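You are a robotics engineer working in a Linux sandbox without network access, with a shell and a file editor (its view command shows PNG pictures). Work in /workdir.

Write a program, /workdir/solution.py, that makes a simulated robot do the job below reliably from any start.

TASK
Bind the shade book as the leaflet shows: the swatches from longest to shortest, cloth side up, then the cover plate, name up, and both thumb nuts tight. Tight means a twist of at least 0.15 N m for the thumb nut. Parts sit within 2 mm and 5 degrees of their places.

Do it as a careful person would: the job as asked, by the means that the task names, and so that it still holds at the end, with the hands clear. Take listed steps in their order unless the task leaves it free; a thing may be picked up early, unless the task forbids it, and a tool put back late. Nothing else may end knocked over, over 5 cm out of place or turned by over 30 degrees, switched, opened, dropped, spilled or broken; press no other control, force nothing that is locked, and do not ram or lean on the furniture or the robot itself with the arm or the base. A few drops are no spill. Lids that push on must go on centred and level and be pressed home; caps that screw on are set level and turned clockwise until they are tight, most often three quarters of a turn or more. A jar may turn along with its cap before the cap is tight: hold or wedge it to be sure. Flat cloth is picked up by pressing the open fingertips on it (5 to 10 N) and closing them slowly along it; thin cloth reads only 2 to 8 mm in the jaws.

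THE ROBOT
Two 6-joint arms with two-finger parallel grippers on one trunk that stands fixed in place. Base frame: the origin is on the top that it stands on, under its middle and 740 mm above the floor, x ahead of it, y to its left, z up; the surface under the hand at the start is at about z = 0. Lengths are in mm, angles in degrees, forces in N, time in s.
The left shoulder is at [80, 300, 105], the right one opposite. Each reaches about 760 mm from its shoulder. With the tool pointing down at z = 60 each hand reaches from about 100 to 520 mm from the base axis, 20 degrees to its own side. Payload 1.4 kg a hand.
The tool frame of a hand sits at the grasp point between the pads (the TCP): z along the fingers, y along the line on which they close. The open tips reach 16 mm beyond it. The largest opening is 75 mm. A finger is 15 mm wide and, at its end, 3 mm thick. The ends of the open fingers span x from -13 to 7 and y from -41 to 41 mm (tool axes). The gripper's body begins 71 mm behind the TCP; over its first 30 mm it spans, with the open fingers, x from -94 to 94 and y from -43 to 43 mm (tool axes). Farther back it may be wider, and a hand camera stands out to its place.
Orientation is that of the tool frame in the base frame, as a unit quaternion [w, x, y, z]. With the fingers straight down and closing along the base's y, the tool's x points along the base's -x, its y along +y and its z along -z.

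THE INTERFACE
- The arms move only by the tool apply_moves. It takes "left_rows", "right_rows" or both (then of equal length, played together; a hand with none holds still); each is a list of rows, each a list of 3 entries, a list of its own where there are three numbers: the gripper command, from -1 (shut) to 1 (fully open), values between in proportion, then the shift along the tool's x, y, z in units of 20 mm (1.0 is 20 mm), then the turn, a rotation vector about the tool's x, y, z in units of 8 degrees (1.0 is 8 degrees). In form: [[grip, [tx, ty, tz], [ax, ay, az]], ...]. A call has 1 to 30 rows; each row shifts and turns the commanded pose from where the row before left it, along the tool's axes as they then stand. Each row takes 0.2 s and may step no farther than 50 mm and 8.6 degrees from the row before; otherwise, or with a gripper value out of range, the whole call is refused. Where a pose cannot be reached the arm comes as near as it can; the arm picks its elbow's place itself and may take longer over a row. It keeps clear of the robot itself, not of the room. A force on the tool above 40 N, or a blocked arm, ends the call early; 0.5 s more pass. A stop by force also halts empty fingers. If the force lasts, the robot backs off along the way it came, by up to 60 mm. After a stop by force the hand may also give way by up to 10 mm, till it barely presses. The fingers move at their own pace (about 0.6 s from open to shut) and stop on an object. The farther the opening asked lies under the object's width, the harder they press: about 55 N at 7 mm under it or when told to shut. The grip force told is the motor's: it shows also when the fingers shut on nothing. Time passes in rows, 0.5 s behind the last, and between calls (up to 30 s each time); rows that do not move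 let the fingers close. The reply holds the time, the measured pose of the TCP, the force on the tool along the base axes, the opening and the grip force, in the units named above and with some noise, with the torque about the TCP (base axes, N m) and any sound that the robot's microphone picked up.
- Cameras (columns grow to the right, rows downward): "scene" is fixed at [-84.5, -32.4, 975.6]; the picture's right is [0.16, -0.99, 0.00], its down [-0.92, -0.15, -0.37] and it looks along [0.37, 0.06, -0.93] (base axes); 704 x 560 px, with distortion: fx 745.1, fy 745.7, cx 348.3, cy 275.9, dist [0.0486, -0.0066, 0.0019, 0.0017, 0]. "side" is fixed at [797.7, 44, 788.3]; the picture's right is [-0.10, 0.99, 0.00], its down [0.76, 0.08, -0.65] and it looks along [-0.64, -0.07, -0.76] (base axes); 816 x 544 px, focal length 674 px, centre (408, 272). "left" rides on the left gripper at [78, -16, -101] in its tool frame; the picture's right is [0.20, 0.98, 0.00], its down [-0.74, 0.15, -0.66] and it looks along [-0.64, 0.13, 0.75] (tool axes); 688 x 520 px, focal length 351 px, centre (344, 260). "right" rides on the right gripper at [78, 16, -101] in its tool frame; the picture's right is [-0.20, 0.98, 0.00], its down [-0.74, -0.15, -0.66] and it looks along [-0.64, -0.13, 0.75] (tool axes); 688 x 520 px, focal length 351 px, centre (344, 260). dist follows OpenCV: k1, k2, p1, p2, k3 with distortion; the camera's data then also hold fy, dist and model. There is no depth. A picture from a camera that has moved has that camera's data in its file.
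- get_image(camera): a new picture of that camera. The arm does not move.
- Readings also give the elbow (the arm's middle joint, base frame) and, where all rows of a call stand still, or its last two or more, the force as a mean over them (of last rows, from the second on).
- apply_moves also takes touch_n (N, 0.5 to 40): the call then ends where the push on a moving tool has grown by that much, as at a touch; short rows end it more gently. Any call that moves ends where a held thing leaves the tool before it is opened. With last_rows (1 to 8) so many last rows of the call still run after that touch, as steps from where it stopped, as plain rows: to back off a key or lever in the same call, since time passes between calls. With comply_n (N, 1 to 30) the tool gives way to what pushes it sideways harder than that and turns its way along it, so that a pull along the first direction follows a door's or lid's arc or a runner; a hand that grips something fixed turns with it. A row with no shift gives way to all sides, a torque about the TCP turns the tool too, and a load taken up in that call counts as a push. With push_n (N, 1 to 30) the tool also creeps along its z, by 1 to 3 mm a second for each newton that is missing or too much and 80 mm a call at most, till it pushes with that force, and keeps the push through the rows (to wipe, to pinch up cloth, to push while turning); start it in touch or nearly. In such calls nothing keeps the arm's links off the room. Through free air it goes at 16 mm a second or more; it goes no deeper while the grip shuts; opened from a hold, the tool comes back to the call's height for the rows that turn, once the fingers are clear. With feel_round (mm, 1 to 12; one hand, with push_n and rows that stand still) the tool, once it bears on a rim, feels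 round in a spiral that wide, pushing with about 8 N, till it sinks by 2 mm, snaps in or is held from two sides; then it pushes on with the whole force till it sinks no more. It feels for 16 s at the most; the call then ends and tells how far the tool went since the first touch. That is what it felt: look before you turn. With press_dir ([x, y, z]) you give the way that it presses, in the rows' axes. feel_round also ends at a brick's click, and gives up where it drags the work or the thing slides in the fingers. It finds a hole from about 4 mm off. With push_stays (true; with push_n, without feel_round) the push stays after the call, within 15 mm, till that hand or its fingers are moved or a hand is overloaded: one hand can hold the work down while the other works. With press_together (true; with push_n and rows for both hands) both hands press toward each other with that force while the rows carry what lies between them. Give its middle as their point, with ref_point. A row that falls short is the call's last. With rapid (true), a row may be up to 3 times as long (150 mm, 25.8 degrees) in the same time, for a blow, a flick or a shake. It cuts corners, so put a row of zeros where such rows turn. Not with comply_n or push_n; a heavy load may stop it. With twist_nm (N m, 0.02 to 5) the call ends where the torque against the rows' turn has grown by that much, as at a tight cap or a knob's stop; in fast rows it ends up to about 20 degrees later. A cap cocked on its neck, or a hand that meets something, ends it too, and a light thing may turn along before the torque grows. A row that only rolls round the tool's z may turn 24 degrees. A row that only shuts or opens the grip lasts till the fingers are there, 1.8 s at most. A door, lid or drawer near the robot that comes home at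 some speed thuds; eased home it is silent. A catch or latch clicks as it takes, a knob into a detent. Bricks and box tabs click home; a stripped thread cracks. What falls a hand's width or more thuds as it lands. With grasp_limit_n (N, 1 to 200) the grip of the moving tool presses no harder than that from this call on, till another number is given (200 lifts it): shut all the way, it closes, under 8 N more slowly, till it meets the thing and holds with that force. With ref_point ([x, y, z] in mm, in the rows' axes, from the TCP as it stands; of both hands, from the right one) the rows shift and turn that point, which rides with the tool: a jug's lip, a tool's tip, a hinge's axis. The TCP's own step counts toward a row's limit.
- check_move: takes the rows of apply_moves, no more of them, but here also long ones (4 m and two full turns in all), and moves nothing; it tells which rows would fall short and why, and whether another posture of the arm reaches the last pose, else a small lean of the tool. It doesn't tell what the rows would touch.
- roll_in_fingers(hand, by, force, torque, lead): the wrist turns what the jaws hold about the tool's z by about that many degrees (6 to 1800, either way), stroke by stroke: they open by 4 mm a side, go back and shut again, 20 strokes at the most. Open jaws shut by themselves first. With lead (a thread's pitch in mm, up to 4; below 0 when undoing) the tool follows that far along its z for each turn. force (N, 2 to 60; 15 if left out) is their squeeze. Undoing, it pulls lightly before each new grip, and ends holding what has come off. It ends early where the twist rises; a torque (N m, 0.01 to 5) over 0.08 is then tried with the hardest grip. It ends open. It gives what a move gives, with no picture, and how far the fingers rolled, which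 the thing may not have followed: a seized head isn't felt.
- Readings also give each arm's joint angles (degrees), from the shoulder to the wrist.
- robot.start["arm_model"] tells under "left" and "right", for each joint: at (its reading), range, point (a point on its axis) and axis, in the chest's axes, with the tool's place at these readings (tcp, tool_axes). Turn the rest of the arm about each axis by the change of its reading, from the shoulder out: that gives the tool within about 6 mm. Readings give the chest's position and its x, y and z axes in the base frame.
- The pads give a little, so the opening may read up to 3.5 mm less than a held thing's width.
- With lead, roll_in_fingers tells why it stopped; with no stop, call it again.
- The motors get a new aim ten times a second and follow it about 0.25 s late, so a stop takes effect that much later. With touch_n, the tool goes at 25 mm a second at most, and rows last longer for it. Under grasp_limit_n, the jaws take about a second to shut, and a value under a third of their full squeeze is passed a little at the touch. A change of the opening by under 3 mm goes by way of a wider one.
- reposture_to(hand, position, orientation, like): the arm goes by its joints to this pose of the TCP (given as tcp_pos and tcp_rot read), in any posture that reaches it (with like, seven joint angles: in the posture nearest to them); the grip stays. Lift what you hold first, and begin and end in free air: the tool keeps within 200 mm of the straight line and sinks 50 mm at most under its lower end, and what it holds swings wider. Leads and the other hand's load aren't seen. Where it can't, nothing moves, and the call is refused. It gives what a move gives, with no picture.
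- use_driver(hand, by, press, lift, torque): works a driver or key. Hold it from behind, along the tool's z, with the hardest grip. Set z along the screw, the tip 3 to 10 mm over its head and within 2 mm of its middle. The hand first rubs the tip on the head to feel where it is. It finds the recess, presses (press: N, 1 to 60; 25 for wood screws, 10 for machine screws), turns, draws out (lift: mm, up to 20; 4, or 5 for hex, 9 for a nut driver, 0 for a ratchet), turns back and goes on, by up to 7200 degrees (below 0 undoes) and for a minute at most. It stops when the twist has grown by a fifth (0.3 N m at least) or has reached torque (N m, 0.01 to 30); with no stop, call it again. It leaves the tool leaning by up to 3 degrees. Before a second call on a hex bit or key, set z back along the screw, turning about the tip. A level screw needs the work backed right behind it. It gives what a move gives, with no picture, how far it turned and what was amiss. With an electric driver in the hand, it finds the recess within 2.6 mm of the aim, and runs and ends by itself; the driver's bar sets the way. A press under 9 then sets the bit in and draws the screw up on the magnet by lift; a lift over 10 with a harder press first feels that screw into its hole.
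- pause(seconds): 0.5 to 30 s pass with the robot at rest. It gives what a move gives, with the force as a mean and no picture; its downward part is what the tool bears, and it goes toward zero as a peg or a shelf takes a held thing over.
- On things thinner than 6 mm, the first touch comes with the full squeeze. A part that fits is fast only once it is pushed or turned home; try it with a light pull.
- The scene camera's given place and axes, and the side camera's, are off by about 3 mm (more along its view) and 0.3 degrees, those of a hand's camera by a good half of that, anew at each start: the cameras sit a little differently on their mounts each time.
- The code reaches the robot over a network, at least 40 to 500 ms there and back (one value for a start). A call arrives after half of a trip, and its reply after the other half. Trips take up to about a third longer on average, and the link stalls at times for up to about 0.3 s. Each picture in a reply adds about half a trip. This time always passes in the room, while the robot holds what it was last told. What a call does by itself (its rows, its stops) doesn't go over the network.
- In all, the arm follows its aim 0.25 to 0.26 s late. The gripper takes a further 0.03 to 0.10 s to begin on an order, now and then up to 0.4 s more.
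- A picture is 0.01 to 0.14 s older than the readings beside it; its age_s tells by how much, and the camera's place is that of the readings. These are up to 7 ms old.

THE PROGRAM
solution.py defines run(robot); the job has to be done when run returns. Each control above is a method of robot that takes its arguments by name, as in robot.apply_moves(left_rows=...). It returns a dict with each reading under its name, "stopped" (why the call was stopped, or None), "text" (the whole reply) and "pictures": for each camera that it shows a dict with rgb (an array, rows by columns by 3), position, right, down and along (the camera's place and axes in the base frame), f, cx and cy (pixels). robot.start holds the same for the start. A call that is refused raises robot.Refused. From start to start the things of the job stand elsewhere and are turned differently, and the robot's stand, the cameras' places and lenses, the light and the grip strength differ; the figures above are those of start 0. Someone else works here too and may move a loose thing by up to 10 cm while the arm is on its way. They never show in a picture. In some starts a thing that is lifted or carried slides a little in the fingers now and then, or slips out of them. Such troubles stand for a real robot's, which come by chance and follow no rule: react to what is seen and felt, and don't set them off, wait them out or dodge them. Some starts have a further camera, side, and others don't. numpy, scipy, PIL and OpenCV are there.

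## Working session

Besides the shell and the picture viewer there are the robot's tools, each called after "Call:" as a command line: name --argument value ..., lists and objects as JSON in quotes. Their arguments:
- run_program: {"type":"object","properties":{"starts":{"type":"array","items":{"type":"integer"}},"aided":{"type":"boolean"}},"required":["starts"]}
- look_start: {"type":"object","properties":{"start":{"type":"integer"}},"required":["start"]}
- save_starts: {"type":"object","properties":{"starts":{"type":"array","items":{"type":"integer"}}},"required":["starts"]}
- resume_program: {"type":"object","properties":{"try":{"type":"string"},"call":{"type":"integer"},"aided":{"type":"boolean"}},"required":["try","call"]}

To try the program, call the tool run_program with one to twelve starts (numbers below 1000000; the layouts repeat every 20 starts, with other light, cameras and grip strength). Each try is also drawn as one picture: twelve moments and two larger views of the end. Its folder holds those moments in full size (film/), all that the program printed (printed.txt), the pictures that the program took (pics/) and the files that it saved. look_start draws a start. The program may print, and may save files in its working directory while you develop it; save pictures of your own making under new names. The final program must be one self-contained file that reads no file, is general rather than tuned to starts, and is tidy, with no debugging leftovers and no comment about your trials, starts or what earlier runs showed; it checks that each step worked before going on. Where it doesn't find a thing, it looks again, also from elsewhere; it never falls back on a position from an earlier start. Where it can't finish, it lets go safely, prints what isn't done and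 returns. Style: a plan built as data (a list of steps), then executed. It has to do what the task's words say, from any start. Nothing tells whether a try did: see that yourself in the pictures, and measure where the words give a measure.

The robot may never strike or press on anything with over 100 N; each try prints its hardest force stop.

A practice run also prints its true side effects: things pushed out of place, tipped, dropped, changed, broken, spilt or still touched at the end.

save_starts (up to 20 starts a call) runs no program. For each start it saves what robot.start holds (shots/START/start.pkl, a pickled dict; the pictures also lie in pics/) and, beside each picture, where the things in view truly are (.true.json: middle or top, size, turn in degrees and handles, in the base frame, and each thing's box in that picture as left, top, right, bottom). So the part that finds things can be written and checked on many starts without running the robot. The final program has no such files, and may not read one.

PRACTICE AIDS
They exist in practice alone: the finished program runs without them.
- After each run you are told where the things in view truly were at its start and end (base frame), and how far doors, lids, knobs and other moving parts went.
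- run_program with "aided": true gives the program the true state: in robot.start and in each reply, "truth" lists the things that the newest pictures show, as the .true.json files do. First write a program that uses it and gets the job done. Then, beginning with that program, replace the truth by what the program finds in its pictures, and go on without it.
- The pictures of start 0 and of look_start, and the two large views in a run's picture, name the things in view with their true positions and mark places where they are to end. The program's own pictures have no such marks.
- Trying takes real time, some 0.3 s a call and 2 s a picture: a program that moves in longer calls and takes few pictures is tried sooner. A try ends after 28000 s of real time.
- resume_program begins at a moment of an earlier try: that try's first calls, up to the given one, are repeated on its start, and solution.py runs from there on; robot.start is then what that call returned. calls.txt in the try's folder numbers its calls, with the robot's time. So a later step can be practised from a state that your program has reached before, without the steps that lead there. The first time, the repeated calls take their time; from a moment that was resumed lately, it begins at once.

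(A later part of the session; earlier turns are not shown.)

```bash
cd /workdir; sed -n 1000,1480p solution.py
```

```text
        turns = np.arange(16) * np.pi / 4
        reach = FRICTION[3:] + np.array([width, width, 0.6 * width]) / 165
        self.play([middle + np.r_[0, 0, 0, reach * [np.cos(a), np.sin(a), np.cos(1.5 * a)]] for a in turns] + [middle])

    def swivel(self, point, pinch, lean, start, end, opening, **options):
        """Sets the opening, then turns the hand from one heading to another about the upright through the point.

        The pinch stays on the point. The joints take up their friction first, so that the turn itself is a clean one.
        """
        q, path = self.joints, []
        for heading in np.linspace(start, end, int(abs(end - start) / 7.5) + 2):
            R = hand_axes(heading, lean)
            q = self.joints_for(pose(R, point - R @ pinch), q)
            path.append(q)
        lead = FRICTION * np.clip(np.gradient(path, axis=0) / np.radians(0.15), -1, 1)
        self.opening, path = opening, list(path + lead)
        self.play([self.command, path[0]], np.inf)
        self.play(path[1:] + path[-1:] * 3, **options)


# ---------------------------------------------------------------- the scene

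TABLE = (40.0, 640.0, -560.0, 560.0)
TRAVEL_HEIGHT = 98.0
NUT_PINCH = np.array([-1.5, 0.0, 10.5])  # where a nut's head sits between the pads
POSTS = {'far': HOLE_X, 'near': -HOLE_X}
ARM_BEARINGS = (30, 50, 5)  # where the arms are parked for one look of the scene camera after another
SEARCH_POINTS = [(x, side * y) for side in (-1, 1) for x, y in (
    (120, 400), (260, 430), (450, 420), (290, 290), (130, 190), (150, 30), (320, 110), (470, 160))]


@functools.cache
def hand_outline(opening):
    """Points on the hand, in the tool's frame, and the room that each should keep."""
    points = []
    for z in (14.7, 11, 7, 2, -4, -10, -20, -30, -40, -52):
        thickness, far = np.interp(-z, (-14.7, 8, 52), (2.7, 7, 36)), -6.3 - 0.82 * (14.7 - z)
        points += [(x, side * (opening / 2 + y), z) for x in np.linspace(far, 5.5, 5) for y in (0, thickness) for side in (-1, 1)]
    points += [(x, y, z) for x, z in ((-94, -71), (-45, -71), (10, -71), (94, -88)) for y in (-43, 0, 43)]
    points = np.array(points)
    return points, np.interp(-points[:, 2], (-14.7, -11, 0, 60), (0, 1.2, 3, 9))


def lean_for(hold):
    """The lean at which the hand holds its load upright."""
    return float(np.degrees(np.arctan2(-hold[0, 2], -hold[2, 2])))


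class Scene:
    """What is known of the things on the table, and the looks that keep it up to date."""

    def __init__(self, robot):
        self.robot = robot
        self.arms = [Arm(robot, side, robot.start) for side in ('right', 'left')]
        self.board, self.back, self.posts = Board(), Back(), Posts()
        self.plates = {name: Plate(name) for name in LENGTH}
        self.fixtures = Body('table and trunk', [], [], [[-300, -900, -50, 900, 900, 0], [-45, -45, 0, 45, 45, 900]])
        self.leaflet = Body('leaflet', [], [], [[0, -245, 0, 20, 245, 320]])
        self.known, self.stack, self.mounted = [], [], {}
        self.scene_fix = np.eye(4)

    def forget(self, thing):
        self.known = [body for body in self.known if body is not thing]
        self.mounted = {post: nut for post, nut in self.mounted.items() if nut is not thing}
        thing.landmark = False

    def others(self, thing):
        return [body for body in (*self.known, self.fixtures, self.leaflet) if body is not thing]

    def hand_room(self, tool, opening, but, shifts=np.zeros((1, 3))):
        """How far the hand, shifted by each of the shifts, is from everything but one thing, beyond its margins."""
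        (points, margins), others = hand_outline(opening), self.others(but)
        points = carry(tool, points)
        free, reach = room(points, others) - margins, np.linalg.norm(shifts, axis=1).max()
        near = free <= free.min() + 2 * reach
        shifted = room((points[near] + shifts[:, None]).reshape(-1, 3), others).reshape(len(shifts), -1)
        return (shifted - margins[near]).min(1).squeeze()

    def clear_for(self, arm):
        for other in self.arms:
            if other is not arm and other.parked != ARM_BEARINGS[0]:
                other.park(ARM_BEARINGS[0])

    def picture(self, camera):
        return View(self.robot.get_image(camera=camera)['pictures'][camera])

    def overview(self, bearing=ARM_BEARINGS[0]):
        """The scene camera's picture, with the arms out of the way."""
        for arm in self.arms:
            if arm.parked != bearing:
                arm.park(bearing)
        view = self.picture('scene')
        view.T = self.scene_fix @ view.T
        return view

    def close_views(self, point, distance):
        """Looks at a point with a hand's camera, from one side after another; yields the pictures."""
        for arm in sorted(self.arms, key=lambda a: np.linalg.norm(point[:2] - a.chain.foot)):
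            for turn in (0, -55, 55):
                for back, lean in itertools.product((distance, 70), (15, 0, 30, -15, -30, 42)):
                    tool = backed(pose(hand_axes(bearing_of(point[:2] - arm.chain.foot) + turn, lean), point), back)
                    if arm.suits(tool, OPEN, SELF_ROOM) and self.hand_room(tool, OPEN, None) > 10:
                        self.clear_for(arm)
                        arm.opening = OPEN
                        arm.travel(tool, TRAVEL_HEIGHT)
                        yield self.look(arm)
                        break

    def searching(self):
        """Yields picture after picture to find something in: the scene camera's first, then the hands' from all round."""
        for bearing in ARM_BEARINGS:
            yield self.overview(bearing)
        if 'side' in self.robot.start['pictures']:
            yield self.picture('side')
        for x, y in SEARCH_POINTS:
            yield from itertools.islice(self.close_views(np.array([x, y, 0.0]), 170), 1)

    def lay_out(self, T):
        self.board.T = T
        self.back.T = self.posts.T = self.board.cradle()
        self.leaflet.T = T @ pose(rot([0, np.radians(28), 0]), (172, 0, -BOARD_TOP))
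        for plate in self.plates.values():
            plate.T = self.board.risers(plate)

    def survey(self):
        """Finds the board, and which plates lie on their risers."""
        view, plates = self.overview(), list(self.plates.values())
        best, found = 0.45, None
        for T in candidates(view, self.back, TABLE, BOARD_TOP + BACK_THICKNESS, range(-88, 90, 4)):
            self.lay_out(T @ pose(t=(-CRADLE, 0, -BACK_THICKNESS)))
            things = (self.board, *plates)
            for reaches in ((10, 7, 4), (4, 3, 2)):
                share = Fit(view, things, things, {things: spread((6, 6, 4, 0.3, 0.3, 2))}, reaches).share()
            if share > best:
                best, found = share, self.board.T
        if found is None:
            raise Trouble('the board is not in sight')
        self.lay_out(level(*found[:2, 3], BOARD_TOP, yaw_of(found)))
        self.scene_fix = self.board.T @ inv(found) @ self.scene_fix
        view.T = self.board.T @ inv(found) @ view.T
        self.known = [self.board, self.back, self.posts, *plates]
        for arm in self.arms:
            arm.wall = carry(self.board.T, [0, -WALL, 0])[1]
        self.review(view)

    def review(self, view, but=None):
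        """Checks in the scene camera's picture that the waiting plates still lie where they did."""
        for plate in self.plates.values():
            if plate in self.known and plate not in self.stack and plate is not but:
                before = plate.T
                fit = Fit(view, self.known, [plate], {plate: spread((3, 3, 0.1, 0.1, 0.1, 2))}, (6, 4, 2))
                if fit.sought.get(plate, 0) < 40 or (fit.share() > 0.55 and np.abs(fit.step * [1, 1, 0, 0, 0, 80]).max() < 1.3):
                    plate.T = before
                    continue
                plate.landmark = False
                if fit.share() < 0.55:
                    self.forget(plate)
                    if not self.spot(view, plate):
                        plate.T = before
                        self.known.append(plate)

    def fit_plate(self, view, plate, guesses, doubt, reaches):
        """Fits a plate that may lie anyhow on top of the rest, from each of the guesses.

        Gives how many of its edge points the best fit has matched, and their share of those in sight.
        """
        best = (0.0, 0.0, plate.T)
        for plate.T in guesses:
            Fit(view, [], [plate], {plate: doubt}, reaches)
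            fit = Fit(view, [], [plate], {plate: doubt}, (4, 3, 2))
            facing = angle(plate.T[:3, 2], view.eye - plate.pivot) < 78
            if plate.T[2, 2] > 0 and facing and fit.total() > best[0] and plate.shows_its_colour(view):
                best = fit.total(), fit.share(), plate.T
        total, share, plate.T = best
        return total, share

    def spot(self, view, plate):
        """Searches the scene camera's whole picture for a plate, and lets it come to rest on what lies below.

        The cover's outline is the same both ways round: it is taken not to have turned about since it was last seen.
        """
        yaws = yaw_of(plate.T) + np.arange(-84, 85, 6) if plate.name == 'cover' else range(0, 360, 6)
        guesses = [pose(t=unit(view.eye - T[:3, 3]) * rise) @ plate.tipped(T, roll, 0)
                   for T in candidates(view, plate, TABLE, 28, yaws, [self.leaflet], 4)
                   for rise, roll in ((0, 0), (25, 0), (8, -25), (8, 25), (8, -50), (8, 50))]
        before = plate.T
        if self.fit_plate(view, plate, guesses, spread((5, 5, 6, 10, 10, 5)), (7, 5, 3))[0] < 0.4 * len(plate.edges):
            plate.T = before
            return False
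        ray, under = unit(plate.T[:3, 3] - view.eye), plate.underside()
        below = [body for body in self.others(plate) if body is not self.posts]
        shift = next((s for s in range(-40, 40) if room(under + s * ray, below).min() < 0), 0)
        plate.T, plate.landmark = pose(t=shift * ray) @ plate.T, False
        self.known.append(plate)
        return True

    def calibrate(self, arm, view):
        """Finds where the hand's camera sits from where it shows the fingertips."""
        tips, best = Fingertips(arm.gap), 0.55
        for offset in [(0, 0, 0), (0, 2.5, 0), (0, -2.5, 0), (2, 0, 2), (-2, 0, -2)]:
            tips.T = arm.reading @ pose(t=offset)
            share = Fit(view, [], [tips], {tips: spread((3, 3, 3, 0.01, 0.01, 0.01))}, (12, 8, 5, 3, 2)).share()
            if share > best:
                best, arm.camera, arm.calibrated = share, inv(tips.T) @ view.T, share > 0.75

    def look(self, arm):
        """Takes a picture with the hand's camera and finds from it where the hand and its load truly are."""
        arm.read(self.robot.pause(seconds=0.5))
        view = self.picture(arm.side)
        if not arm.calibrated and arm.gap > 60:
            self.calibrate(arm, view)
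        doubt = arm.drift.arrive(arm.joints)
        view.T, view.pivot = arm.tool() @ arm.camera, arm.tool()[:3, 3]
        view.cover_gripper(arm.tool(), arm.gap)
        if arm.load:
            self.see_load(arm, view)
        guess, scenery = view.T, [body for body in self.known if body.landmark]
        fit = Fit(view, self.known, scenery, {view: doubt}, (8, 5, 3, 2))
        if not arm.located or (fit.share() < 0.45 and sum(fit.sought.values()) > 150):
            view.T = guess
            aim_by_colour(view, scenery)
            Fit(view, self.known, scenery, {view: spread((6, 6, 6, 3, 3, 3))}, (12, 8, 5))
            step, view.T = motion(guess, view.T, view.pivot), guess
            wider = Fit(view, self.known, scenery, {view: doubt}, (5, 3, 2), step)
            if wider.total() > max(90, fit.total()):
                fit = wider
        view.sure = fit.share() > 0.45 and fit.total() > (20 if arm.located else 90)
        if view.sure:
            arm.drift.learn(fit.step, np.linalg.inv(fit.information))
            arm.located = True
        view.T = arm.tool() @ arm.camera
        if arm.load:
            arm.load.T = arm.held()
        return view

    def see_load(self, arm, view):
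        """Finds how the load lies in the fingers."""
        load, tool, pinch = arm.load, arm.tool(), carry(arm.tool(), NUT_PINCH)
        close = (0.4, 0.3, 0.4, 0.5, 1, 0.5) if isinstance(load, Nut) else (3, 1, 3, 3, 4, 2)
        trials = [(close, 0, 0)] + [((3, 1, 3, 3, 6, 2), dx, turn) for dx in (0, -7, 7) for turn in (0, -10, 10, -22, 22)]
        best, found = 0.0, None
        for sigmas, dx, turn in trials:
            load.T = moved(tool @ arm.hold, np.r_[tool[:3, 0] * dx, tool[:3, 1] * np.radians(turn)], pinch)
            share = Fit(view, [], [load], {load: spread(sigmas, tool[:3, :3], load.pivot - pinch)}, (12, 8, 5, 3, 2)).share()
            if share > best:
                best, found = share, load.T
            if best > 0.75:
                break
        if best < 0.45:
            raise Trouble(f'the {load.name} is not seen in the fingers')
        load.T, arm.hold = found, inv(tool) @ found

    def refit_book(self, view):
        """The back has some play in its cradle: finds where it lies now."""
        book = (self.back, self.posts, *self.stack, *self.mounted.values())
        Fit(view, self.known, [body for body in self.known if body.landmark],
            {view: spread((0.5, 0.5, 0.5, 0.1, 0.1, 0.1)), book: spread((0.7, 0.7, 0.01, 0.01, 0.01, 0.25))}, (4, 3, 2))

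    def align(self, arm, meet, span, holds):
        """Hovers with the load over a pose in the back's frame, so that lowering it takes it there; gives that pose."""
        for _ in range(6):
            view = self.look(arm)
            if not view.sure:
                raise Trouble('the board is not seen from over the posts')
            if not holds():
                raise Trouble(f'the {arm.load.name} has slid in the fingers')
            self.refit_book(view)
            if arm.poise(self.back.T @ meet, span, 15):
                break
        return self.back.T @ meet

    def thread(self, arm, aims, span, sunk, holds):
        """Slips the load over the posts by more than `sunk`, trying one aim after another.

        An aim is a pose in the back's frame at which the load meets the posts' tips.
        `holds` tells whether the load still lies in the fingers well enough to go on.
        """
        arm.travel(raised(self.back.T @ aims[0], 16) @ inv(arm.hold), TRAVEL_HEIGHT + 4)
        for meet in aims:
            goal = self.align(arm, meet, span, holds)
            arm.lower(arm.held()[2, 3] - goal[2, 3] + 11)
            for width in (1.5, 3.0, None):
                if arm.held()[2, 3] < goal[2, 3] - sunk:
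                    return
                if width:
                    arm.scrub(width)
            arm.settle(raised(goal, 16) @ inv(arm.hold))
        raise Trouble(f'the {arm.load.name} does not go on')


# ---------------------------------------------------------------- the plates

Grasp = collections.namedtuple('Grasp', 'cost arm x lean hold opening direct', defaults=[None] * 6)
EASY = 140.0  # a grasp that costs less is tried before the plate is dragged to a better place
DRAG_OPENING, DRAG_DEPTH = 36.0, 8.0


def plate_hold(plate, x, aside, lean, under):
    """The tool's pose on a plate, with the fingertips reaching so far under its underside."""
    tip = FINGER_END * np.cos(np.radians(lean)) + 5.8 * abs(np.sin(np.radians(lean)))
    return pose(hand_axes(0, lean), (x, aside, tip - plate.thickness - under))


def pressing(plate, T, turn, lean):
    """The tool's pose with both fingertips on the lower half of a plate that lies at T."""
    R, point = hand_axes(yaw_of(T) + turn, lean), carry(T, [plate.middle, np.clip(-40 * T[2, 1], -12, 12), 0])
    return pose(R, point - R[:, 2] * FINGER_END + UP * 6 * (abs(T[2, 1]) + abs(R[2, 0])))


def slide(plate, bearing, bodies):
    """The poses, 5 mm apart, that a plate sinks into as it is dragged along, until something stops it."""
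    start, path, depths = plate.T, [], np.arange(-3, 5, 0.75)
    while len(path) < 36:
        plate.T = pose(t=5 * level(0, 0, 0, bearing)[:3, 0]) @ plate.T
        X = plate.underside()
        inside = room((X[:, None] - np.outer(depths, UP)).reshape(-1, 3), bodies).reshape(len(X), -1) < 0
        if inside[:, 0].any():
            break
        middle, free = X.mean(0), np.where(inside.any(1), depths[inside.argmax(1) - 1], depths[-1])
        rises = np.c_[np.ones(len(X)), np.cross(X - middle, UP)[:, :2]]
        step = linprog([1, 0, 0], -rises, free, bounds=[(-5, 1.5), (-0.15, 0.15), (-0.15, 0.15)]).x
        if step is None:
            break
        plate.T = moved(plate.T, np.r_[0, 0, step, 0], middle)
        path.append(plate.T)
    plate.T = start
    return path


class PlateWork:
    """Takes a plate from wherever it lies and slips it on the posts."""

    def __init__(self, scene):
        self.scene, self.misses, self.drags = scene, collections.defaultdict(list), collections.Counter()

    def seat(self, plate):
        """Where the plate belongs."""
        return raised(self.scene.back.T, sum(p.thickness for p in self.scene.stack) + plate.thickness)

    def find(self, plate):
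        scene = self.scene
        for i, view in enumerate(scene.searching()):
            if scene.spot(view, plate):
                if i < len(ARM_BEARINGS):
                    scene.review(view, but=plate)
                if self.inspect(plate, view.eye):
                    return
                scene.forget(plate)
        raise Trouble(f'the {plate.name} plate is not in sight')

    def inspect(self, plate, eye):
        """Looks closely at a plate that a camera at `eye` has spotted, to tell its height and tilt."""
        point = carry(plate.T, [plate.middle / 2 - 15, 0, 0])
        guesses = [pose(t=unit(point - eye) * shift) @ plate.tipped(plate.T, roll, 0)
                   for shift in (0, -9, 9, -20) for roll in (0, -18, 18, -36, 36)]
        for view in itertools.islice(self.scene.close_views(point, 80), 3):
            _, share = self.scene.fit_plate(view, plate, guesses, spread((5, 5, 5, 8, 8, 4)), (14, 10, 6))
            if share > 0.62:
                below, under = self.scene.others(plate), plate.underside()
                plate.T = raised(plate.T, next((dz for dz in range(5) if room(under + UP * dz, below).min() > -0.7), 0))
                return True
            plate.T = guesses[0]
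        return False

    def grasp(self, plate, limit=np.inf):
        """The best way to take the plate, if one costs less than the limit; a direct one can go straight on to the posts."""
        scene, tried, spots = self.scene, self.misses[plate], {-8.0, 14.0, *np.arange(-32.0, plate.tail + 10, -22)}
        options = [(abs(lean - 14) + 0.2 * abs(x + 8) + 0.5 * (OPEN - opening) + abs(aside)
                    + 25 * sum(abs(x - t[0]) < 15 for t in tried) + 15 * sum(abs(lean - t[1]) < 8 for t in tried)
                    - 0.02 * arm.sign * (plate.T[1, 3] - scene.back.T[1, 3]), arm, x, lean, opening, aside)
                   for arm in scene.arms for x in spots for lean in (-20, -10, 0, 7, *range(14, 37, 3))
                   for opening, aside in ((OPEN, 0), (66, 0), (66, -2.5), (66, 2.5))]

        @functools.cache
        def depth(x, lean):
            flush, unders = plate.T @ plate_hold(plate, x, 0, lean, 0), np.array([3.5, 2, 1, 0, -1, -2])
            free = scene.hand_room(flush, plate.width + 1, plate, np.outer(-unders, plate.T[:3, 2]))
            return unders[free > 0].max(initial=-np.inf)

        places = {'here': (plate.T, 45), 'posts': (self.seat(plate), 60 - self.seat(plate)[2, 3] + scene.back.T[2, 3]),
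                  'risers': (scene.board.risers(plate), 30)}

        @functools.cache
        def reached(arm, x, lean, place):
            T, rise = places[place]
            return all(arm.suits(raised(T, dz) @ plate_hold(plate, x, 0, lean, 3.5), OPEN, 8, 48) for dz in (0, rise))

        best, loose = Grasp(limit), [p for p in scene.others(plate) if isinstance(p, Plate) and p not in scene.stack]
        for cost, arm, x, lean, opening, aside in sorted(options, key=lambda o: o[0]):
            if cost > best.cost:
                break
            under = depth(x, lean)
            direct = x > -40 and under > 1.5
            cost += max(0, 2 - under) * (10 + 0.5 * abs(lean))
            if cost + 60 * (not direct) >= best.cost:
                continue
            tool = plate.T @ plate_hold(plate, x, aside, lean, under)
            lands_on_another, takes_another = (room(carry(raised(tool, -4), hand_outline(gap)[0]), loose).min() < 0.7
                                               for gap in (opening + 5, plate.width - 4))
            cost += 45 if lands_on_another else 100 * takes_another
            cramped = max(0.0, 0.5 * (under > 3) - scene.hand_room(tool, opening + 2, plate))
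            if cramped < 6 and cost + 12 * cramped + 60 * (not direct) < best.cost and reached(arm, x, lean, 'here'):
                direct = direct and reached(arm, x, lean, 'posts')
                cost += 12 * cramped + 60 * (not direct)
                if cost < best.cost and (direct or reached(arm, x, lean, 'risers')):
                    best = Grasp(cost, arm, x, lean, plate_hold(plate, x, aside, lean, min(3.5, under + 2)), opening, direct)
        return best

    def drag_along(self, plate, path):
        """An arm and the poses of its tool that drag the plate along the path, or None."""
        scene = self.scene
        for lean, arm, turn in itertools.product((10, 25, -10, 35), sorted(
                scene.arms, key=lambda a: np.linalg.norm(plate.T[:2, 3] - a.chain.foot)), (90, -90)):
            poses = [pressing(plate, T, turn, lean) for T in (plate.T, *path)]
            if (all(arm.suits(raised(T, dz), DRAG_OPENING, 10) for T in (poses[0], poses[-1]) for dz in (0, 30))
                    and all(scene.hand_room(T, DRAG_OPENING, plate) > 0 for T in poses)):
                return arm, poses
        return None

    def shortest_drag(self, plate, limit):
        """The shortest drag after which a grasp costs less than the limit, or None."""
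        start = plate.T
        slides = [slide(plate, yaw_of(start) + turn, self.scene.others(plate)) for turn in range(0, 360, 30)]
        for path in sorted((s[:n] for s in slides for n in {6, 10, 14, 20, 27, len(s) - 1} if 4 < n < len(s)), key=len):
            plate.T = path[-2]
            better, plate.T = self.grasp(plate, limit), start
            drag = better.arm and self.drag_along(plate, path)
            if drag:
                return drag
        return None

    def drag(self, plate, arm, poses):
        """Presses two fingertips on the plate and draws it along."""
        scene, planned = self.scene, plate.T
        scene.clear_for(arm)
        arm.opening = DRAG_OPENING
        arm.travel(raised(poses[0], 28), TRAVEL_HEIGHT)
        self.see(arm, plate)
        poses = [plate.T @ inv(planned) @ poses[0], *poses[1:]]
        scene.forget(plate)
        arm.descend(poses[0])
        arm.follow([raised(T, -DRAG_DEPTH) for T in poses])
        arm.glide(raised(arm.tool(), 35), 12)

    def see(self, arm, plate):
        doubt = spread((3, 3, 1.5, 1, 1, 2) if plate.landmark else (3, 3, 3, 3, 2, 2))
        if Fit(self.scene.look(arm), self.scene.known, [plate], {plate: doubt}, (8, 5, 3, 2)).share() < 0.5:
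            self.scene.forget(plate)
            raise Trouble(f'the {plate.name} plate is not where it was')

    def straddle(self, arm, plate, hold):
        """Brings the open fingers down on both sides of a plate that lies with room around it."""
        for _ in range(3):
            self.see(arm, plate)
            off = (inv(plate.T) @ arm.tool() - hold)[:3, 3]
            if np.hypot(*off[:2]) < 5 and off[2] < 36:
                break
            arm.settle(plate.T @ raised(hold, 26))
        plate.landmark = False
        arm.descend(plate.T @ hold)

    def ease_over(self, arm, plate, hold):
        """Does the same for a plate that lies awkwardly: the fingertips come down true, and close in while they press on."""
        arm.hold = pose(t=UP * FINGER_END)
        for _ in range(5):
            self.see(arm, plate)
            if arm.poise(plate.T @ hold @ arm.hold, 15, 24):
                break
        plate.landmark = False
        arm.lower(arm.held()[2, 3] - (plate.T @ hold @ arm.hold)[2, 3] + 1)
        for spare in (9, 5, 2):
            arm.set_opening(plate.width + spare)
            arm.sink_to((plate.T @ hold)[2, 3])

    def pick(self, plate, grasp):
        scene, (_, arm, x, lean, hold, opening, direct) = self.scene, grasp
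        scene.clear_for(arm)
        arm.opening = opening
        arm.travel(raised(plate.T @ hold, 26 if arm.located else 55), TRAVEL_HEIGHT)
        (self.straddle if direct and tilt_of(plate.T) < 8 else self.ease_over)(arm, plate, hold)
        arm.hold = inv(arm.tool()) @ plate.T
```

```bash
cd /workdir; sed -n 1480,1953p solution.py
```

```text
        arm.hold = inv(arm.tool()) @ plate.T
        if carry(inv(arm.hold), [(dx, 0, FINGER_END) for dx in (-6, 6)])[:, 2].min() < -0.5:
            arm.set_opening(0)
        missed = arm.opening or not arm.spans(plate)
        if missed or not direct:
            self.misses[plate].append((x, lean))
        if missed:
            scene.forget(plate)
            arm.set_opening(opening)
            raise Trouble(f'the fingers missed the {plate.name} plate')
        pinch, along = carry(arm.hold, [x, 0, 0]), arm.hold[:3, 0]
        arm.load, arm.hold = plate, moved(arm.hold, np.r_[0, -pinch[1], 0, np.cross(along, along * [1, 0, 1])], pinch)

    def put_back(self, arm):
        """Lays the held plate on its own risers, from where it can be taken afresh."""
        scene, plate = self.scene, arm.load
        home = scene.board.risers(plate)
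        arm.glide(raised(arm.tool(), max(0.0, TRAVEL_HEIGHT - arm.tool()[2, 3])), 12)
        scene.look(arm)
        height = arm.tool()[2, 3] + max(0.0, 68 - plate.underside()[:, 2].min())
        arm.travel(raised(home, 24) @ inv(arm.hold), height)
        scene.look(arm)
        arm.descend(home @ inv(arm.hold))
        plate.T = level(*arm.held()[:2, 3], home[2, 3], yaw_of(arm.held()))
        self.misses.pop(plate, None)
        arm.let_go(30)

    def in_place(self, plate):
        off = (inv(self.seat(plate)) @ plate.T)[:3, 3]
        return np.hypot(*off[:2]) < 3 and off[2] < 2.5 and abs(yaw_of(inv(self.seat(plate)) @ plate.T)) < 3

    def slip_on(self, arm):
        scene, plate = self.scene, arm.load
        meet = level(0, 0, POST_HEIGHT + plate.thickness - 1)
        scene.thread(arm, [meet] * 4, HOLE_X, 4,
                     lambda: arm.suits(raised(scene.back.T @ meet, 12) @ inv(arm.hold), plate.width, 0, 36))
        low = raised(self.seat(plate), 3) @ inv(arm.hold)
        arm.glide(low, 5)
        arm.sink_to(low[2, 3] + 2)
        arm.let_go(TRAVEL_HEIGHT - arm.tool()[2, 3])
        plate.T = self.seat(plate)
        view = scene.look(arm)
        share = Fit(view, scene.known, [plate], {plate: spread((3, 3, 3, 2, 2, 2))}, (8, 5, 3, 2)).share()
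        if share < 0.5 or not self.in_place(plate):
            scene.forget(plate)
            raise Trouble(f'the {plate.name} plate does not lie in its place')
        return view

    def bind(self, name):
        scene, plate, view = self.scene, self.scene.plates[name], None
        for _ in range(6):
            if plate not in scene.known:
                self.find(plate)
            if self.in_place(plate):
                plate.T, plate.landmark = self.seat(plate), True
                scene.stack.append(plate)
                if view:
                    scene.refit_book(view)
                return
            grasp = self.grasp(plate)
            drag = grasp.cost > EASY + 25 * self.drags[plate] and self.shortest_drag(plate, min(grasp.cost - 20, EASY))
            if drag:
                self.drags[plate] += 1
                self.drag(plate, *drag)
            elif grasp.arm:
                self.pick(plate, grasp)
                view = self.slip_on(grasp.arm) if grasp.direct else self.put_back(grasp.arm)
            else:
                scene.forget(plate)
                raise Trouble(f'no hand can get at the {plate.name} plate')
        raise Trouble(f'the {plate.name} plate does not come to lie where a hand can take it to the posts')


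# ---------------------------------------------------------------- the nuts

TIGHT = 0.25  # N m beyond the arm's friction, which leaves a margin over the 0.15 that are asked for
BEARING, SEATED, JAMMED = 0.08, 0.35, 0.65  # N m: the nut meets the cover; a long stroke is broken off; a short one is
TWIST_PER_DEGREE = 0.005  # how fast the twist grows once a nut bears on the cover
STROKE, SHORT_STROKE = 120.0, 30.0
NUT_OPENING = 42.0
NUT_AIMS = (0.3, 1.6, 2.8, -1.2, 1.0)  # how far beyond the post a nut is aimed in turn: the camera tells distance least well
ASKEW = 7.0  # a nut that meets the pads at a greater angle stays cocked between them
LEANS = (-44.0, 48.0)  # how far the hand can lean either way with its fingertips on the board
PINCHES = np.array([(x, 0, z) for x in np.arange(-9.5, 7, 2) for z in np.arange(8.5, 17, 2)])


def pinching(point, heading, lean):
    R = hand_axes(heading, lean)
    return pose(R, point - R @ NUT_PINCH)


def bite(pinches, axis):
    """How far within the pads' outline a nut's rim lies, at each of these places between them."""
    x, _, z = (pinches + np.array([-4.5, -2, 0, 2, 4.5])[:, None, None] * axis).T
    return np.sort(np.min([FINGER_END - z, 5.5 - x, 0.77 * (x + 6.3 + 0.82 * (FINGER_END - z))], 0))[:, -2]


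class NutWork:
    """Takes a nut from wherever it lies, stands it upright if need be, and screws it on a post."""

    def __init__(self, scene):
        self.scene = scene

    def tip(self, post):
        return carry(self.scene.back.T, [POSTS[post], 0, POST_HEIGHT])

    def loose(self):
        return [body for body in self.scene.known if isinstance(body, Nut) and body not in self.scene.mounted.values()]

    def rays(self, view):
        """The rays to those brass patches that may be loose nuts, with the places that they point at and their sizes."""
        scene, found = self.scene, []
        yellow, ground = scene.plates['yellow'], [scene.fixtures, scene.board, scene.back, *scene.stack]
        strip = carry(yellow.T, list(itertools.product((yellow.tail - 3, yellow.tail + 25), (-31, 31), (-3, 1))))
        for ray, area in brass_blobs(view, strip):
            points = on_ray(view.eye, ray, np.arange(66.0, 8, -1)[:, None])
            point = points[(room(points - UP * NUT_BOTTOM, ground) < 0.5).argmax()]
            size = area * (np.linalg.norm(point - view.eye) / view.f[0]) ** 2
            beside_posts = all(np.linalg.norm(np.cross(self.tip(post) - view.eye, ray))
                               > (17 if post in scene.mounted else 8 * (size < 250)) for post in POSTS)
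            if (90 < size < 1400 and TABLE[0] < point[0] < TABLE[1] and TABLE[2] < point[1] < TABLE[3]
                    and beside_posts and not hidden(point[None], view.eye, [scene.leaflet])[0]):
                found.append((ray, point, size))
        return found

    def made_out(self, view, nut, seen_before=True):
        """Fits the nut in a close picture; tells whether it is there.

        Face on, either side of it is a plain disc: so the way that it was seen to lie is kept where it fits nearly as well.
        """
        before, bodies = nut.T, [body for body in self.scene.others(nut) if not isinstance(body, Nut)]
        for ray, _, _ in sorted(self.rays(view), key=lambda r: np.linalg.norm(r[1] - before[:3, 3]))[:2]:
            share = fit_nut(view, nut, ray, bodies)
            if share > 0.55:
                if seen_before and angle(before[:3, 2], nut.T[:3, 2]) > 25:
                    found, nut.T = nut.T, before
                    shares = [nut_share(view, nut, bodies, (2, 2, 0.7, 2, 2, 2), reaches) for reaches in ((8, 5, 3), (2, 2))]
                    if shares[-1] < max(0.6, share - 0.18):
                        nut.T = found
                for twin in self.loose():
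                    if twin is not nut and np.linalg.norm((twin.T - nut.T)[:3, 3]) < 14:
                        self.scene.forget(twin)
                return True
        nut.T = before
        return False

    def find(self):
        """Gives a loose nut that has been made out from close by."""
        scene = self.scene
        for view in scene.searching():
            for nut in self.loose():
                scene.forget(nut)
            for _, point, _ in sorted(self.rays(view), key=lambda f: abs(f[2] - 480))[:3]:
                scene.known.append(Nut())
                scene.known[-1].T = level(*point)
            for nut in self.loose():
                if any(self.made_out(close, nut, False) for close in itertools.islice(scene.close_views(nut.T[:3, 3], 70), 2)):
                    return nut
                scene.forget(nut)
        raise Trouble('no loose nut is in sight')

    def see(self, arm, nut):
        if not self.made_out(self.scene.look(arm), nut) and not any(
                self.made_out(close, nut) for close in itertools.islice(self.scene.close_views(nut.T[:3, 3], 70), 1)):
            self.scene.forget(nut)
            raise Trouble('the nut is not where it was')

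    def sweeps(self, post):
        """For each arm and lean that can turn a nut on this post: the headings at which a stroke starts and ends."""
        point, found = self.tip(post) + UP * 14, {}
        for arm in self.scene.arms:
            bearing = bearing_of(point[:2] - arm.chain.foot)
            for lean in (15, 20, 25, 30):
                ends = []
                for sign in (1, -1):
                    q, end = None, 0
                    for turn in range(0, int(STROKE / 2) + 11, 10):
                        q = arm.solve(pinching(point, bearing + sign * turn, lean), q)
                        if q is None or q[2] < np.radians(45):
                            break
                        end = min(turn, STROKE / 2)
                    ends.append(bearing + sign * end)
                if ends[0] - ends[1] >= 0.8 * STROKE:
                    found[arm, lean] = ends
        if not found:
            raise Trouble(f'no hand reaches the {post} post')
        return found

    def attitudes(self, nut, sweeps):
        """The hands' attitudes that put the pads on the nut's rim, with their costs: regrips cost the most."""
        point, axis, tilt = nut.T[:3, 3], nut.T[:3, 2], tilt_of(nut.T)
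        for arm in self.scene.arms:
            bearing, distance = bearing_of(point[:2] - arm.chain.foot), np.linalg.norm(point[:2] - arm.chain.foot)
            for heading in bearing_of(axis) * (tilt % 175 > 5) + np.arange(0, 360, 15) if distance < 600 else ():
                turn = abs((heading - bearing + 180) % 360 - 180)
                for bank, lean in itertools.product((0, -12, 12, -24, 24), (-40, -32, -22, -10, 5, 15, 20, 25, 30, 38, 45)):
                    R = rot(UP * np.radians(heading)) @ rot([np.radians(bank), 0, 0]) @ hand_axes(0, lean)
                    skew, upright = abs(90 - angle(R[:, 1], axis)), lean_for(inv(pose(R)) @ nut.T)
                    left = abs(upright - np.clip(upright, *LEANS))
                    regrips = 0 if tilt < 12 and skew < ASKEW and (arm, lean) in sweeps else 1 + (left > 26) + (left > 101)
                    if skew < 26 and turn < 140:
                        yield (100 * regrips + 1.5 * (left - 45 * (regrips - 1)) * (0 < regrips < 3) + 1.5 * skew
                               + 0.5 * abs(bank) + 0.1 * turn + 0.3 * abs(lean - 10) + 0.3 * max(0.0, distance - 430), arm, R)

    def hover(self, arm, nut, tool, opening):
        """The pose from which the hand sees the nut and comes down to it most freely, or None."""
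        options = []
        for slant in (0, 15, -15, 30, -30, 45, -45, 60, -60):
            way = rot(tool[:3, 1] * np.radians(slant)) @ -tool[:3, 2]
            eye = (tool @ arm.camera)[:3, 3] + 32 * way
            if way[2] > 0.65 and not hidden(nut.T[None, :3, 3] + UP * 2, eye, self.scene.others(nut))[0]:
                free = self.scene.hand_room(tool, opening + 2, nut, np.outer((6, 12, 20), way)).min()
                options.append((min(free, 6) - 0.01 * abs(slant), pose(t=32 * way) @ tool))
        options = [T for free, T in sorted(options, key=lambda o: -o[0]) if free > 0]
        return next((T for need in (SELF_ROOM, 5) for T in options if arm.suits(T, opening, need)), None)

    def pinches(self, arm, nut, R):
        """For each opening, the best pose in the attitude R that has the nut between the pads, with its cost."""
        tool = pose(R, nut.T[:3, 3] - R @ NUT_PINCH)
        depth = bite(PINCHES, R.T @ nut.T[:3, 2])
        shifts, depth = (NUT_PINCH - PINCHES[depth > 1.5]) @ R.T, depth[depth > 1.5]
        cost = 6 * np.maximum(0, 5.5 - depth) + np.linalg.norm(shifts, axis=1) + sum(
            25 + 40 * (np.linalg.norm(rotvec(R @ missed.T)) < 0.4) for by, missed in nut.misses if by is arm)
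        q = arm.chain.solve(tool)
        for opening in (NUT_OPENING, 35.0) if q is not None else ():
            own = arm.self_room(q, opening, shifts)
            if own.max() > -4:
                free, aside = self.scene.hand_room(tool, opening + 2, nut, np.vstack([shifts, shifts + 3 * UP])).reshape(2, -1)
                total = np.where((own > -4) & (free > 0), cost + 2 * (NUT_OPENING - opening) + 5 * np.maximum(0, 2 - free)
                                 + 5 * np.maximum(0, 5 - aside) + 10 * np.maximum(0, SELF_ROOM - own), np.inf)
                if total.min() < np.inf:
                    yield total.min(), pose(t=shifts[total.argmin()]) @ tool, opening

    def grasp(self, nut, sweeps):
        """The best way to take the nut: the arm, the tool's pose, the pose to come from, and the opening."""
        queue = sorted((cost, i, 0.0, arm, R) for i, (cost, arm, R) in enumerate(self.attitudes(nut, sweeps)))
        refused = []
        while queue:
            cost, i, opening, arm, tool = heapq.heappop(queue)
            if refused.count(arm) > 15:
                continue
            if not opening:
                for more, T, opening in self.pinches(arm, nut, tool):
                    heapq.heappush(queue, (cost + more, i, opening, arm, T))
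            elif arm.suits(tool, opening, -6):
                hover = self.hover(arm, nut, tool, opening)
                if hover is None:
                    continue
                self.scene.clear_for(arm)
                arm.opening = opening
                with contextlib.suppress(Trouble):
                    if arm.reaches(arm.way_to(hover, TRAVEL_HEIGHT) + [arm.joints_for(T) for T in (tool, raised(tool, -7))]):
                        return arm, tool, hover, opening
                    refused.append(arm)
        raise Trouble('no hand can get at the nut')

    def pick(self, nut, sweeps):
        scene = self.scene
        for _ in range(5):
            arm, tool, hover, opening = self.grasp(nut, sweeps)
            planned, step = nut.T, motion(arm.tool(), hover, hover[:3, 3])
            arm.travel(hover, TRAVEL_HEIGHT * (np.linalg.norm(step * [1, 1, 0, 90, 90, 90]) > 30))
            hover = arm.tool()
            self.see(arm, nut)
            if (angle(planned[:3, 2], nut.T[:3, 2]) < 12 and np.linalg.norm((nut.T - planned)[:3, 3]) < 5
                    and np.linalg.norm((arm.tool() - hover)[:3, 3]) < 15):
                break
            if np.linalg.norm((nut.T - planned)[:3, 3]) < 2:
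                nut.misses.append((arm, tool[:3, :3]))
        else:
            raise Trouble('the nut cannot be made out for sure')
        tool[:3, 3] += (nut.T - planned)[:3, 3]
        arm.descend(tool)
        hold = inv(arm.tool()) @ nut.T
        if bite(hold[None, :3, 3], hold[:3, 2])[0] > 0.5:
            arm.set_opening(0)
        if arm.opening or not arm.spans(nut):
            nut.misses.append((arm, tool[:3, :3]))
            arm.opening = opening
            arm.glide(hover, 12)
            self.see(arm, nut)
            return None
        arm.load, arm.hold = nut, pose(hand_axes(0, lean_for(hold)).T, hold[:3, 3] * [1, 0, 1])
        nut.askew = angle(hold[:3, 2], arm.hold[:3, 2]) > ASKEW
        arm.glide(raised(arm.tool(), 14), 7)
        scene.look(arm)
        return arm

    def berth(self, arm):
        """The tool's pose that sets the held nut down on the board as upright as can be, where it can be taken again."""
        scene, nut, upright = self.scene, arm.load, lean_for(arm.hold)
        spots = carry(scene.board.T, [(x, y, 0) for x in range(-120, 121, 20) for y in range(-280, 281, 20)])
        ring = np.array([(r * np.cos(a), r * np.sin(a), 6) for a in np.arange(16) * np.pi / 8 for r in (17, 34)])
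        spots = sorted((p for p in spots if room(p + ring, scene.others(nut)).min() > 4),
                       key=lambda p: max(np.linalg.norm(p[:2] - a.chain.foot) for a in scene.arms)
                       + abs(np.linalg.norm(p[:2] - arm.chain.foot) - 280) + 0.3 * abs(p[0] - scene.board.T[0, 3]))
        leans = np.clip(upright, *LEANS) * np.array([1, 0.92, 0.8, 0.5])
        for lean, spot, turn in itertools.product(leans, spots, (0, -45, 45, -85, 85)):
            heading = bearing_of(spot[:2] - arm.chain.foot) + turn
            tool = pose(hand_axes(heading, lean))
            tool[:3, 3] = spot + UP * Nut.rest(tilt_of(tool @ arm.hold)) - (tool @ arm.hold)[:3, 3]
            poses = [tool] + [pinching(spot + UP * NUT_RADIUS, heading, -35 * np.sign(lean))] * int(abs(upright - lean) > 45)
            if (all(scene.hand_room(raised(T, 3), NUT_OPENING + 2, nut) > 0 for T in poses)
                    and all(arm.suits(raised(T, dz), NUT_OPENING, SELF_ROOM) for T in poses for dz in (0, 25))):
                return tool
        raise Trouble('there is no free spot for the nut')

    def put_back(self, arm):
        scene, nut, tool = self.scene, arm.load, self.berth(arm)
        arm.travel(raised(tool, 22), TRAVEL_HEIGHT)
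        scene.look(arm)
        tool[2, 3] += BOARD_TOP + Nut.rest(tilt_of(tool @ arm.hold)) - (tool @ arm.hold)[2, 3]
        arm.descend(raised(tool, -1))
        nut.T, nut.misses = arm.held(), []
        arm.let_go(32)
        self.see(arm, nut)

    @staticmethod
    def ready(arm, sweeps):
        """Whether the arm holds the nut firmly and squarely, and upright at a lean that suits the post."""
        return (any(arm is a and -3.5 < lean_for(arm.hold) - lean < 6 for a, lean in sweeps)
                and not arm.load.askew and bite(arm.hold[None, :3, 3], arm.hold[:3, 2])[0] > 2.5)

    def fetch(self, nut, sweeps):
        """Gives the arm that ends holding the nut ready for the post."""
        for _ in range(8):
            arm = self.pick(nut, sweeps)
            if arm:
                if self.ready(arm, sweeps):
                    return arm
                self.put_back(arm)
        raise Trouble('the nut does not come to stand upright')

    def start(self, arm, post, sweeps):
        """Sets the held nut on the post and gives it its first turn."""
        scene, heading = self.scene, bearing_of(self.tip(post)[:2] - arm.chain.foot)
        arm.hold = pose(hand_axes(0, lean_for(arm.hold)).T, arm.hold[:3, 3])
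        meet = level(POSTS[post], 0, POST_HEIGHT + NUT_BOTTOM - 1, heading - yaw_of(scene.back.T))
        scene.thread(arm, [meet @ pose(t=(ahead, 0, 0)) for ahead in NUT_AIMS], 0, 2.4, lambda: self.ready(arm, sweeps))
        scene.mounted[post], arm.load = arm.load, None
        arm.swivel(self.tip(post) + UP, arm.hold[:3, 3], lean_for(arm.hold), heading_of(arm.tool()), heading - 45, 0)
        arm.let_go(28)
        if self.height(arm, post) is None:
            scene.forget(scene.mounted[post])
            raise Trouble(f'the nut has not stayed on the {post} post')

    def height(self, arm, post):
        """Looks how far the nut on the post stands over the cover; None where the picture does not tell."""
        scene, nut, view = self.scene, self.scene.mounted[post], self.scene.look(arm)
        scene.refit_book(view)
        seat, trials = carry(scene.stack[-1].T, [POSTS[post], 0, NUT_BOTTOM]), []
        for dz in (0, 4.5, 10):
            nut.T = level(*seat + UP * dz)
            share = Fit(view, scene.known, [nut], {nut: spread((0.6, 0.6, 3, 1, 1, 1))}, (8, 5, 3, 2)).share()
            trials.append((share, nut.T))
        share, T = max(trials, key=lambda t: t[0])
        nut.T = level(*seat + UP * 2)
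        return T[2, 3] - seat[2] if share > 0.45 else None

    def tighten(self, post, sweeps):
        """Turns the nut down, stroke by stroke, until the wrist feels it tight."""
        scene, nut = self.scene, self.scene.mounted[post]
        merits = {(arm, lean): start - end - lean - 0.05 * np.linalg.norm(self.tip(post)[:2] - arm.chain.foot)
                  + 10 * (not arm.parked) for (arm, lean), (start, end) in sweeps.items()}
        arm, lean = max(merits, key=merits.get)
        start, end = sweeps[arm, lean]
        scene.clear_for(arm)
        arm.opening = NUT_OPENING
        arm.travel(raised(pinching(self.tip(post), start, lean), 30), TRAVEL_HEIGHT)
        self.height(arm, post)
        point, arm.bias = self.tip(post) + UP * 2, np.zeros(3)
        arm.descend(pinching(point, start, lean))
        for _ in range(32):
            before, turn, limit = nut.twist, start - end, SEATED
            if before > BEARING:
                turn, limit = SHORT_STROKE + max(0.0, TIGHT - before) / TWIST_PER_DEGREE, JAMMED
            try:
                arm.swivel(point + arm.bias * [0.5, 0.5, 1], NUT_PINCH, lean, start, start - turn, 0,
                           slack=np.inf, twist_nm=limit)
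                nut.twist = arm.torque[2] - np.median(nut.torques)
                nut.torques.append(arm.torque[2])
            except Stopped as stop:
                if 'torque' not in str(stop):
                    raise
                nut.twist = limit
            if not arm.spans(nut):
                nut.twist = before
                arm.let_go(30)
                if self.height(arm, post) is None:
                    scene.forget(nut)
                raise Trouble(f'the fingers find no nut on the {post} post')
            nut.turned += start - heading_of(arm.tool())
            if nut.twist > TIGHT and before > TIGHT / 2:
                arm.let_go(30)
                height = self.height(arm, post)
                if nut.turned < 1700 and (height is None or height > 2):
                    raise Trouble(f'the {post} nut is stuck above the cover')
                return
            arm.swivel(point + arm.bias, NUT_PINCH, lean, heading_of(arm.tool()), start, NUT_OPENING)
            arm.bias -= 0.5 * np.clip(carry(arm.tool(), NUT_PINCH) - point, -4, 4)
        raise Trouble(f'the {post} nut does not get tight')

    def fasten(self, post):
        scene, sweeps = self.scene, self.sweeps(post)
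        while post not in scene.mounted:
            nut = self.find()
            under = [p for p in POSTS if p not in scene.mounted and np.linalg.norm((nut.T[:3, 3] - self.tip(p))[:2]) < 9]
            if under and abs(tilt_of(nut.T) - 90) > 60:
                scene.mounted[under[0]] = nut
            else:
                self.start(self.fetch(nut, sweeps), post, sweeps)
        self.tighten(post, sweeps)


# ---------------------------------------------------------------- the plan

PLAN = [('survey',), *(('bind', name) for name in LENGTH), ('fasten', 'far'), ('fasten', 'near'), ('retighten', 'far')]
ATTEMPTS = 8


class Job:
    def __init__(self, robot):
        self.scene = Scene(robot)
        self.plates, self.nuts = PlateWork(self.scene), NutWork(self.scene)
        self.actions = {'survey': self.scene.survey, 'bind': self.plates.bind, 'fasten': self.nuts.fasten,
                        'retighten': self.nuts.fasten}
        self.mishaps = (Trouble, robot.Refused, ValueError, cv2.error)

    def attempt(self, action, *what):
        """Tells whether the step got done; after each mishap it starts afresh."""
        for _ in range(ATTEMPTS):
            try:
                self.actions[action](*what)
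                return True
            except self.mishaps as mishap:
                print(action, *what, '-', mishap)
                self.stand_clear()
        return False

    def stand_clear(self):
        """Puts down what the hands hold and takes them out of the way."""
        for arm in self.scene.arms:
            for step in (self.put_back, self.put_back, self.let_go, Arm.park):
                try:
                    if not arm.parked:
                        step(arm)
                except self.mishaps as mishap:
                    print('clearing the', arm.side, 'hand -', mishap)

    def put_back(self, arm):
        if arm.load and arm.spans(arm.load):
            (self.nuts if isinstance(arm.load, Nut) else self.plates).put_back(arm)

    def let_go(self, arm):
        load, arm.load = arm.load, None
        if load:
            self.scene.forget(load)
            if arm.spans(load):
                here = arm.tool() @ arm.hold
                arm.glide(raised(arm.tool(), floor_under(here[:3, 3], self.scene.known) + 12 - here[2, 3]), 6)
        if arm.opening < max(arm.gap - 5, 1):
            arm.let_go(20)


def run(robot):
    job = Job(robot)
    for i, step in enumerate(PLAN):
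        if not job.attempt(*step):
            print('Not done:', '; '.join(' '.join(step) for step in PLAN[i:]))
            break
    else:
        print('The book is bound and both nuts are tight.')
    job.stand_clear()
```

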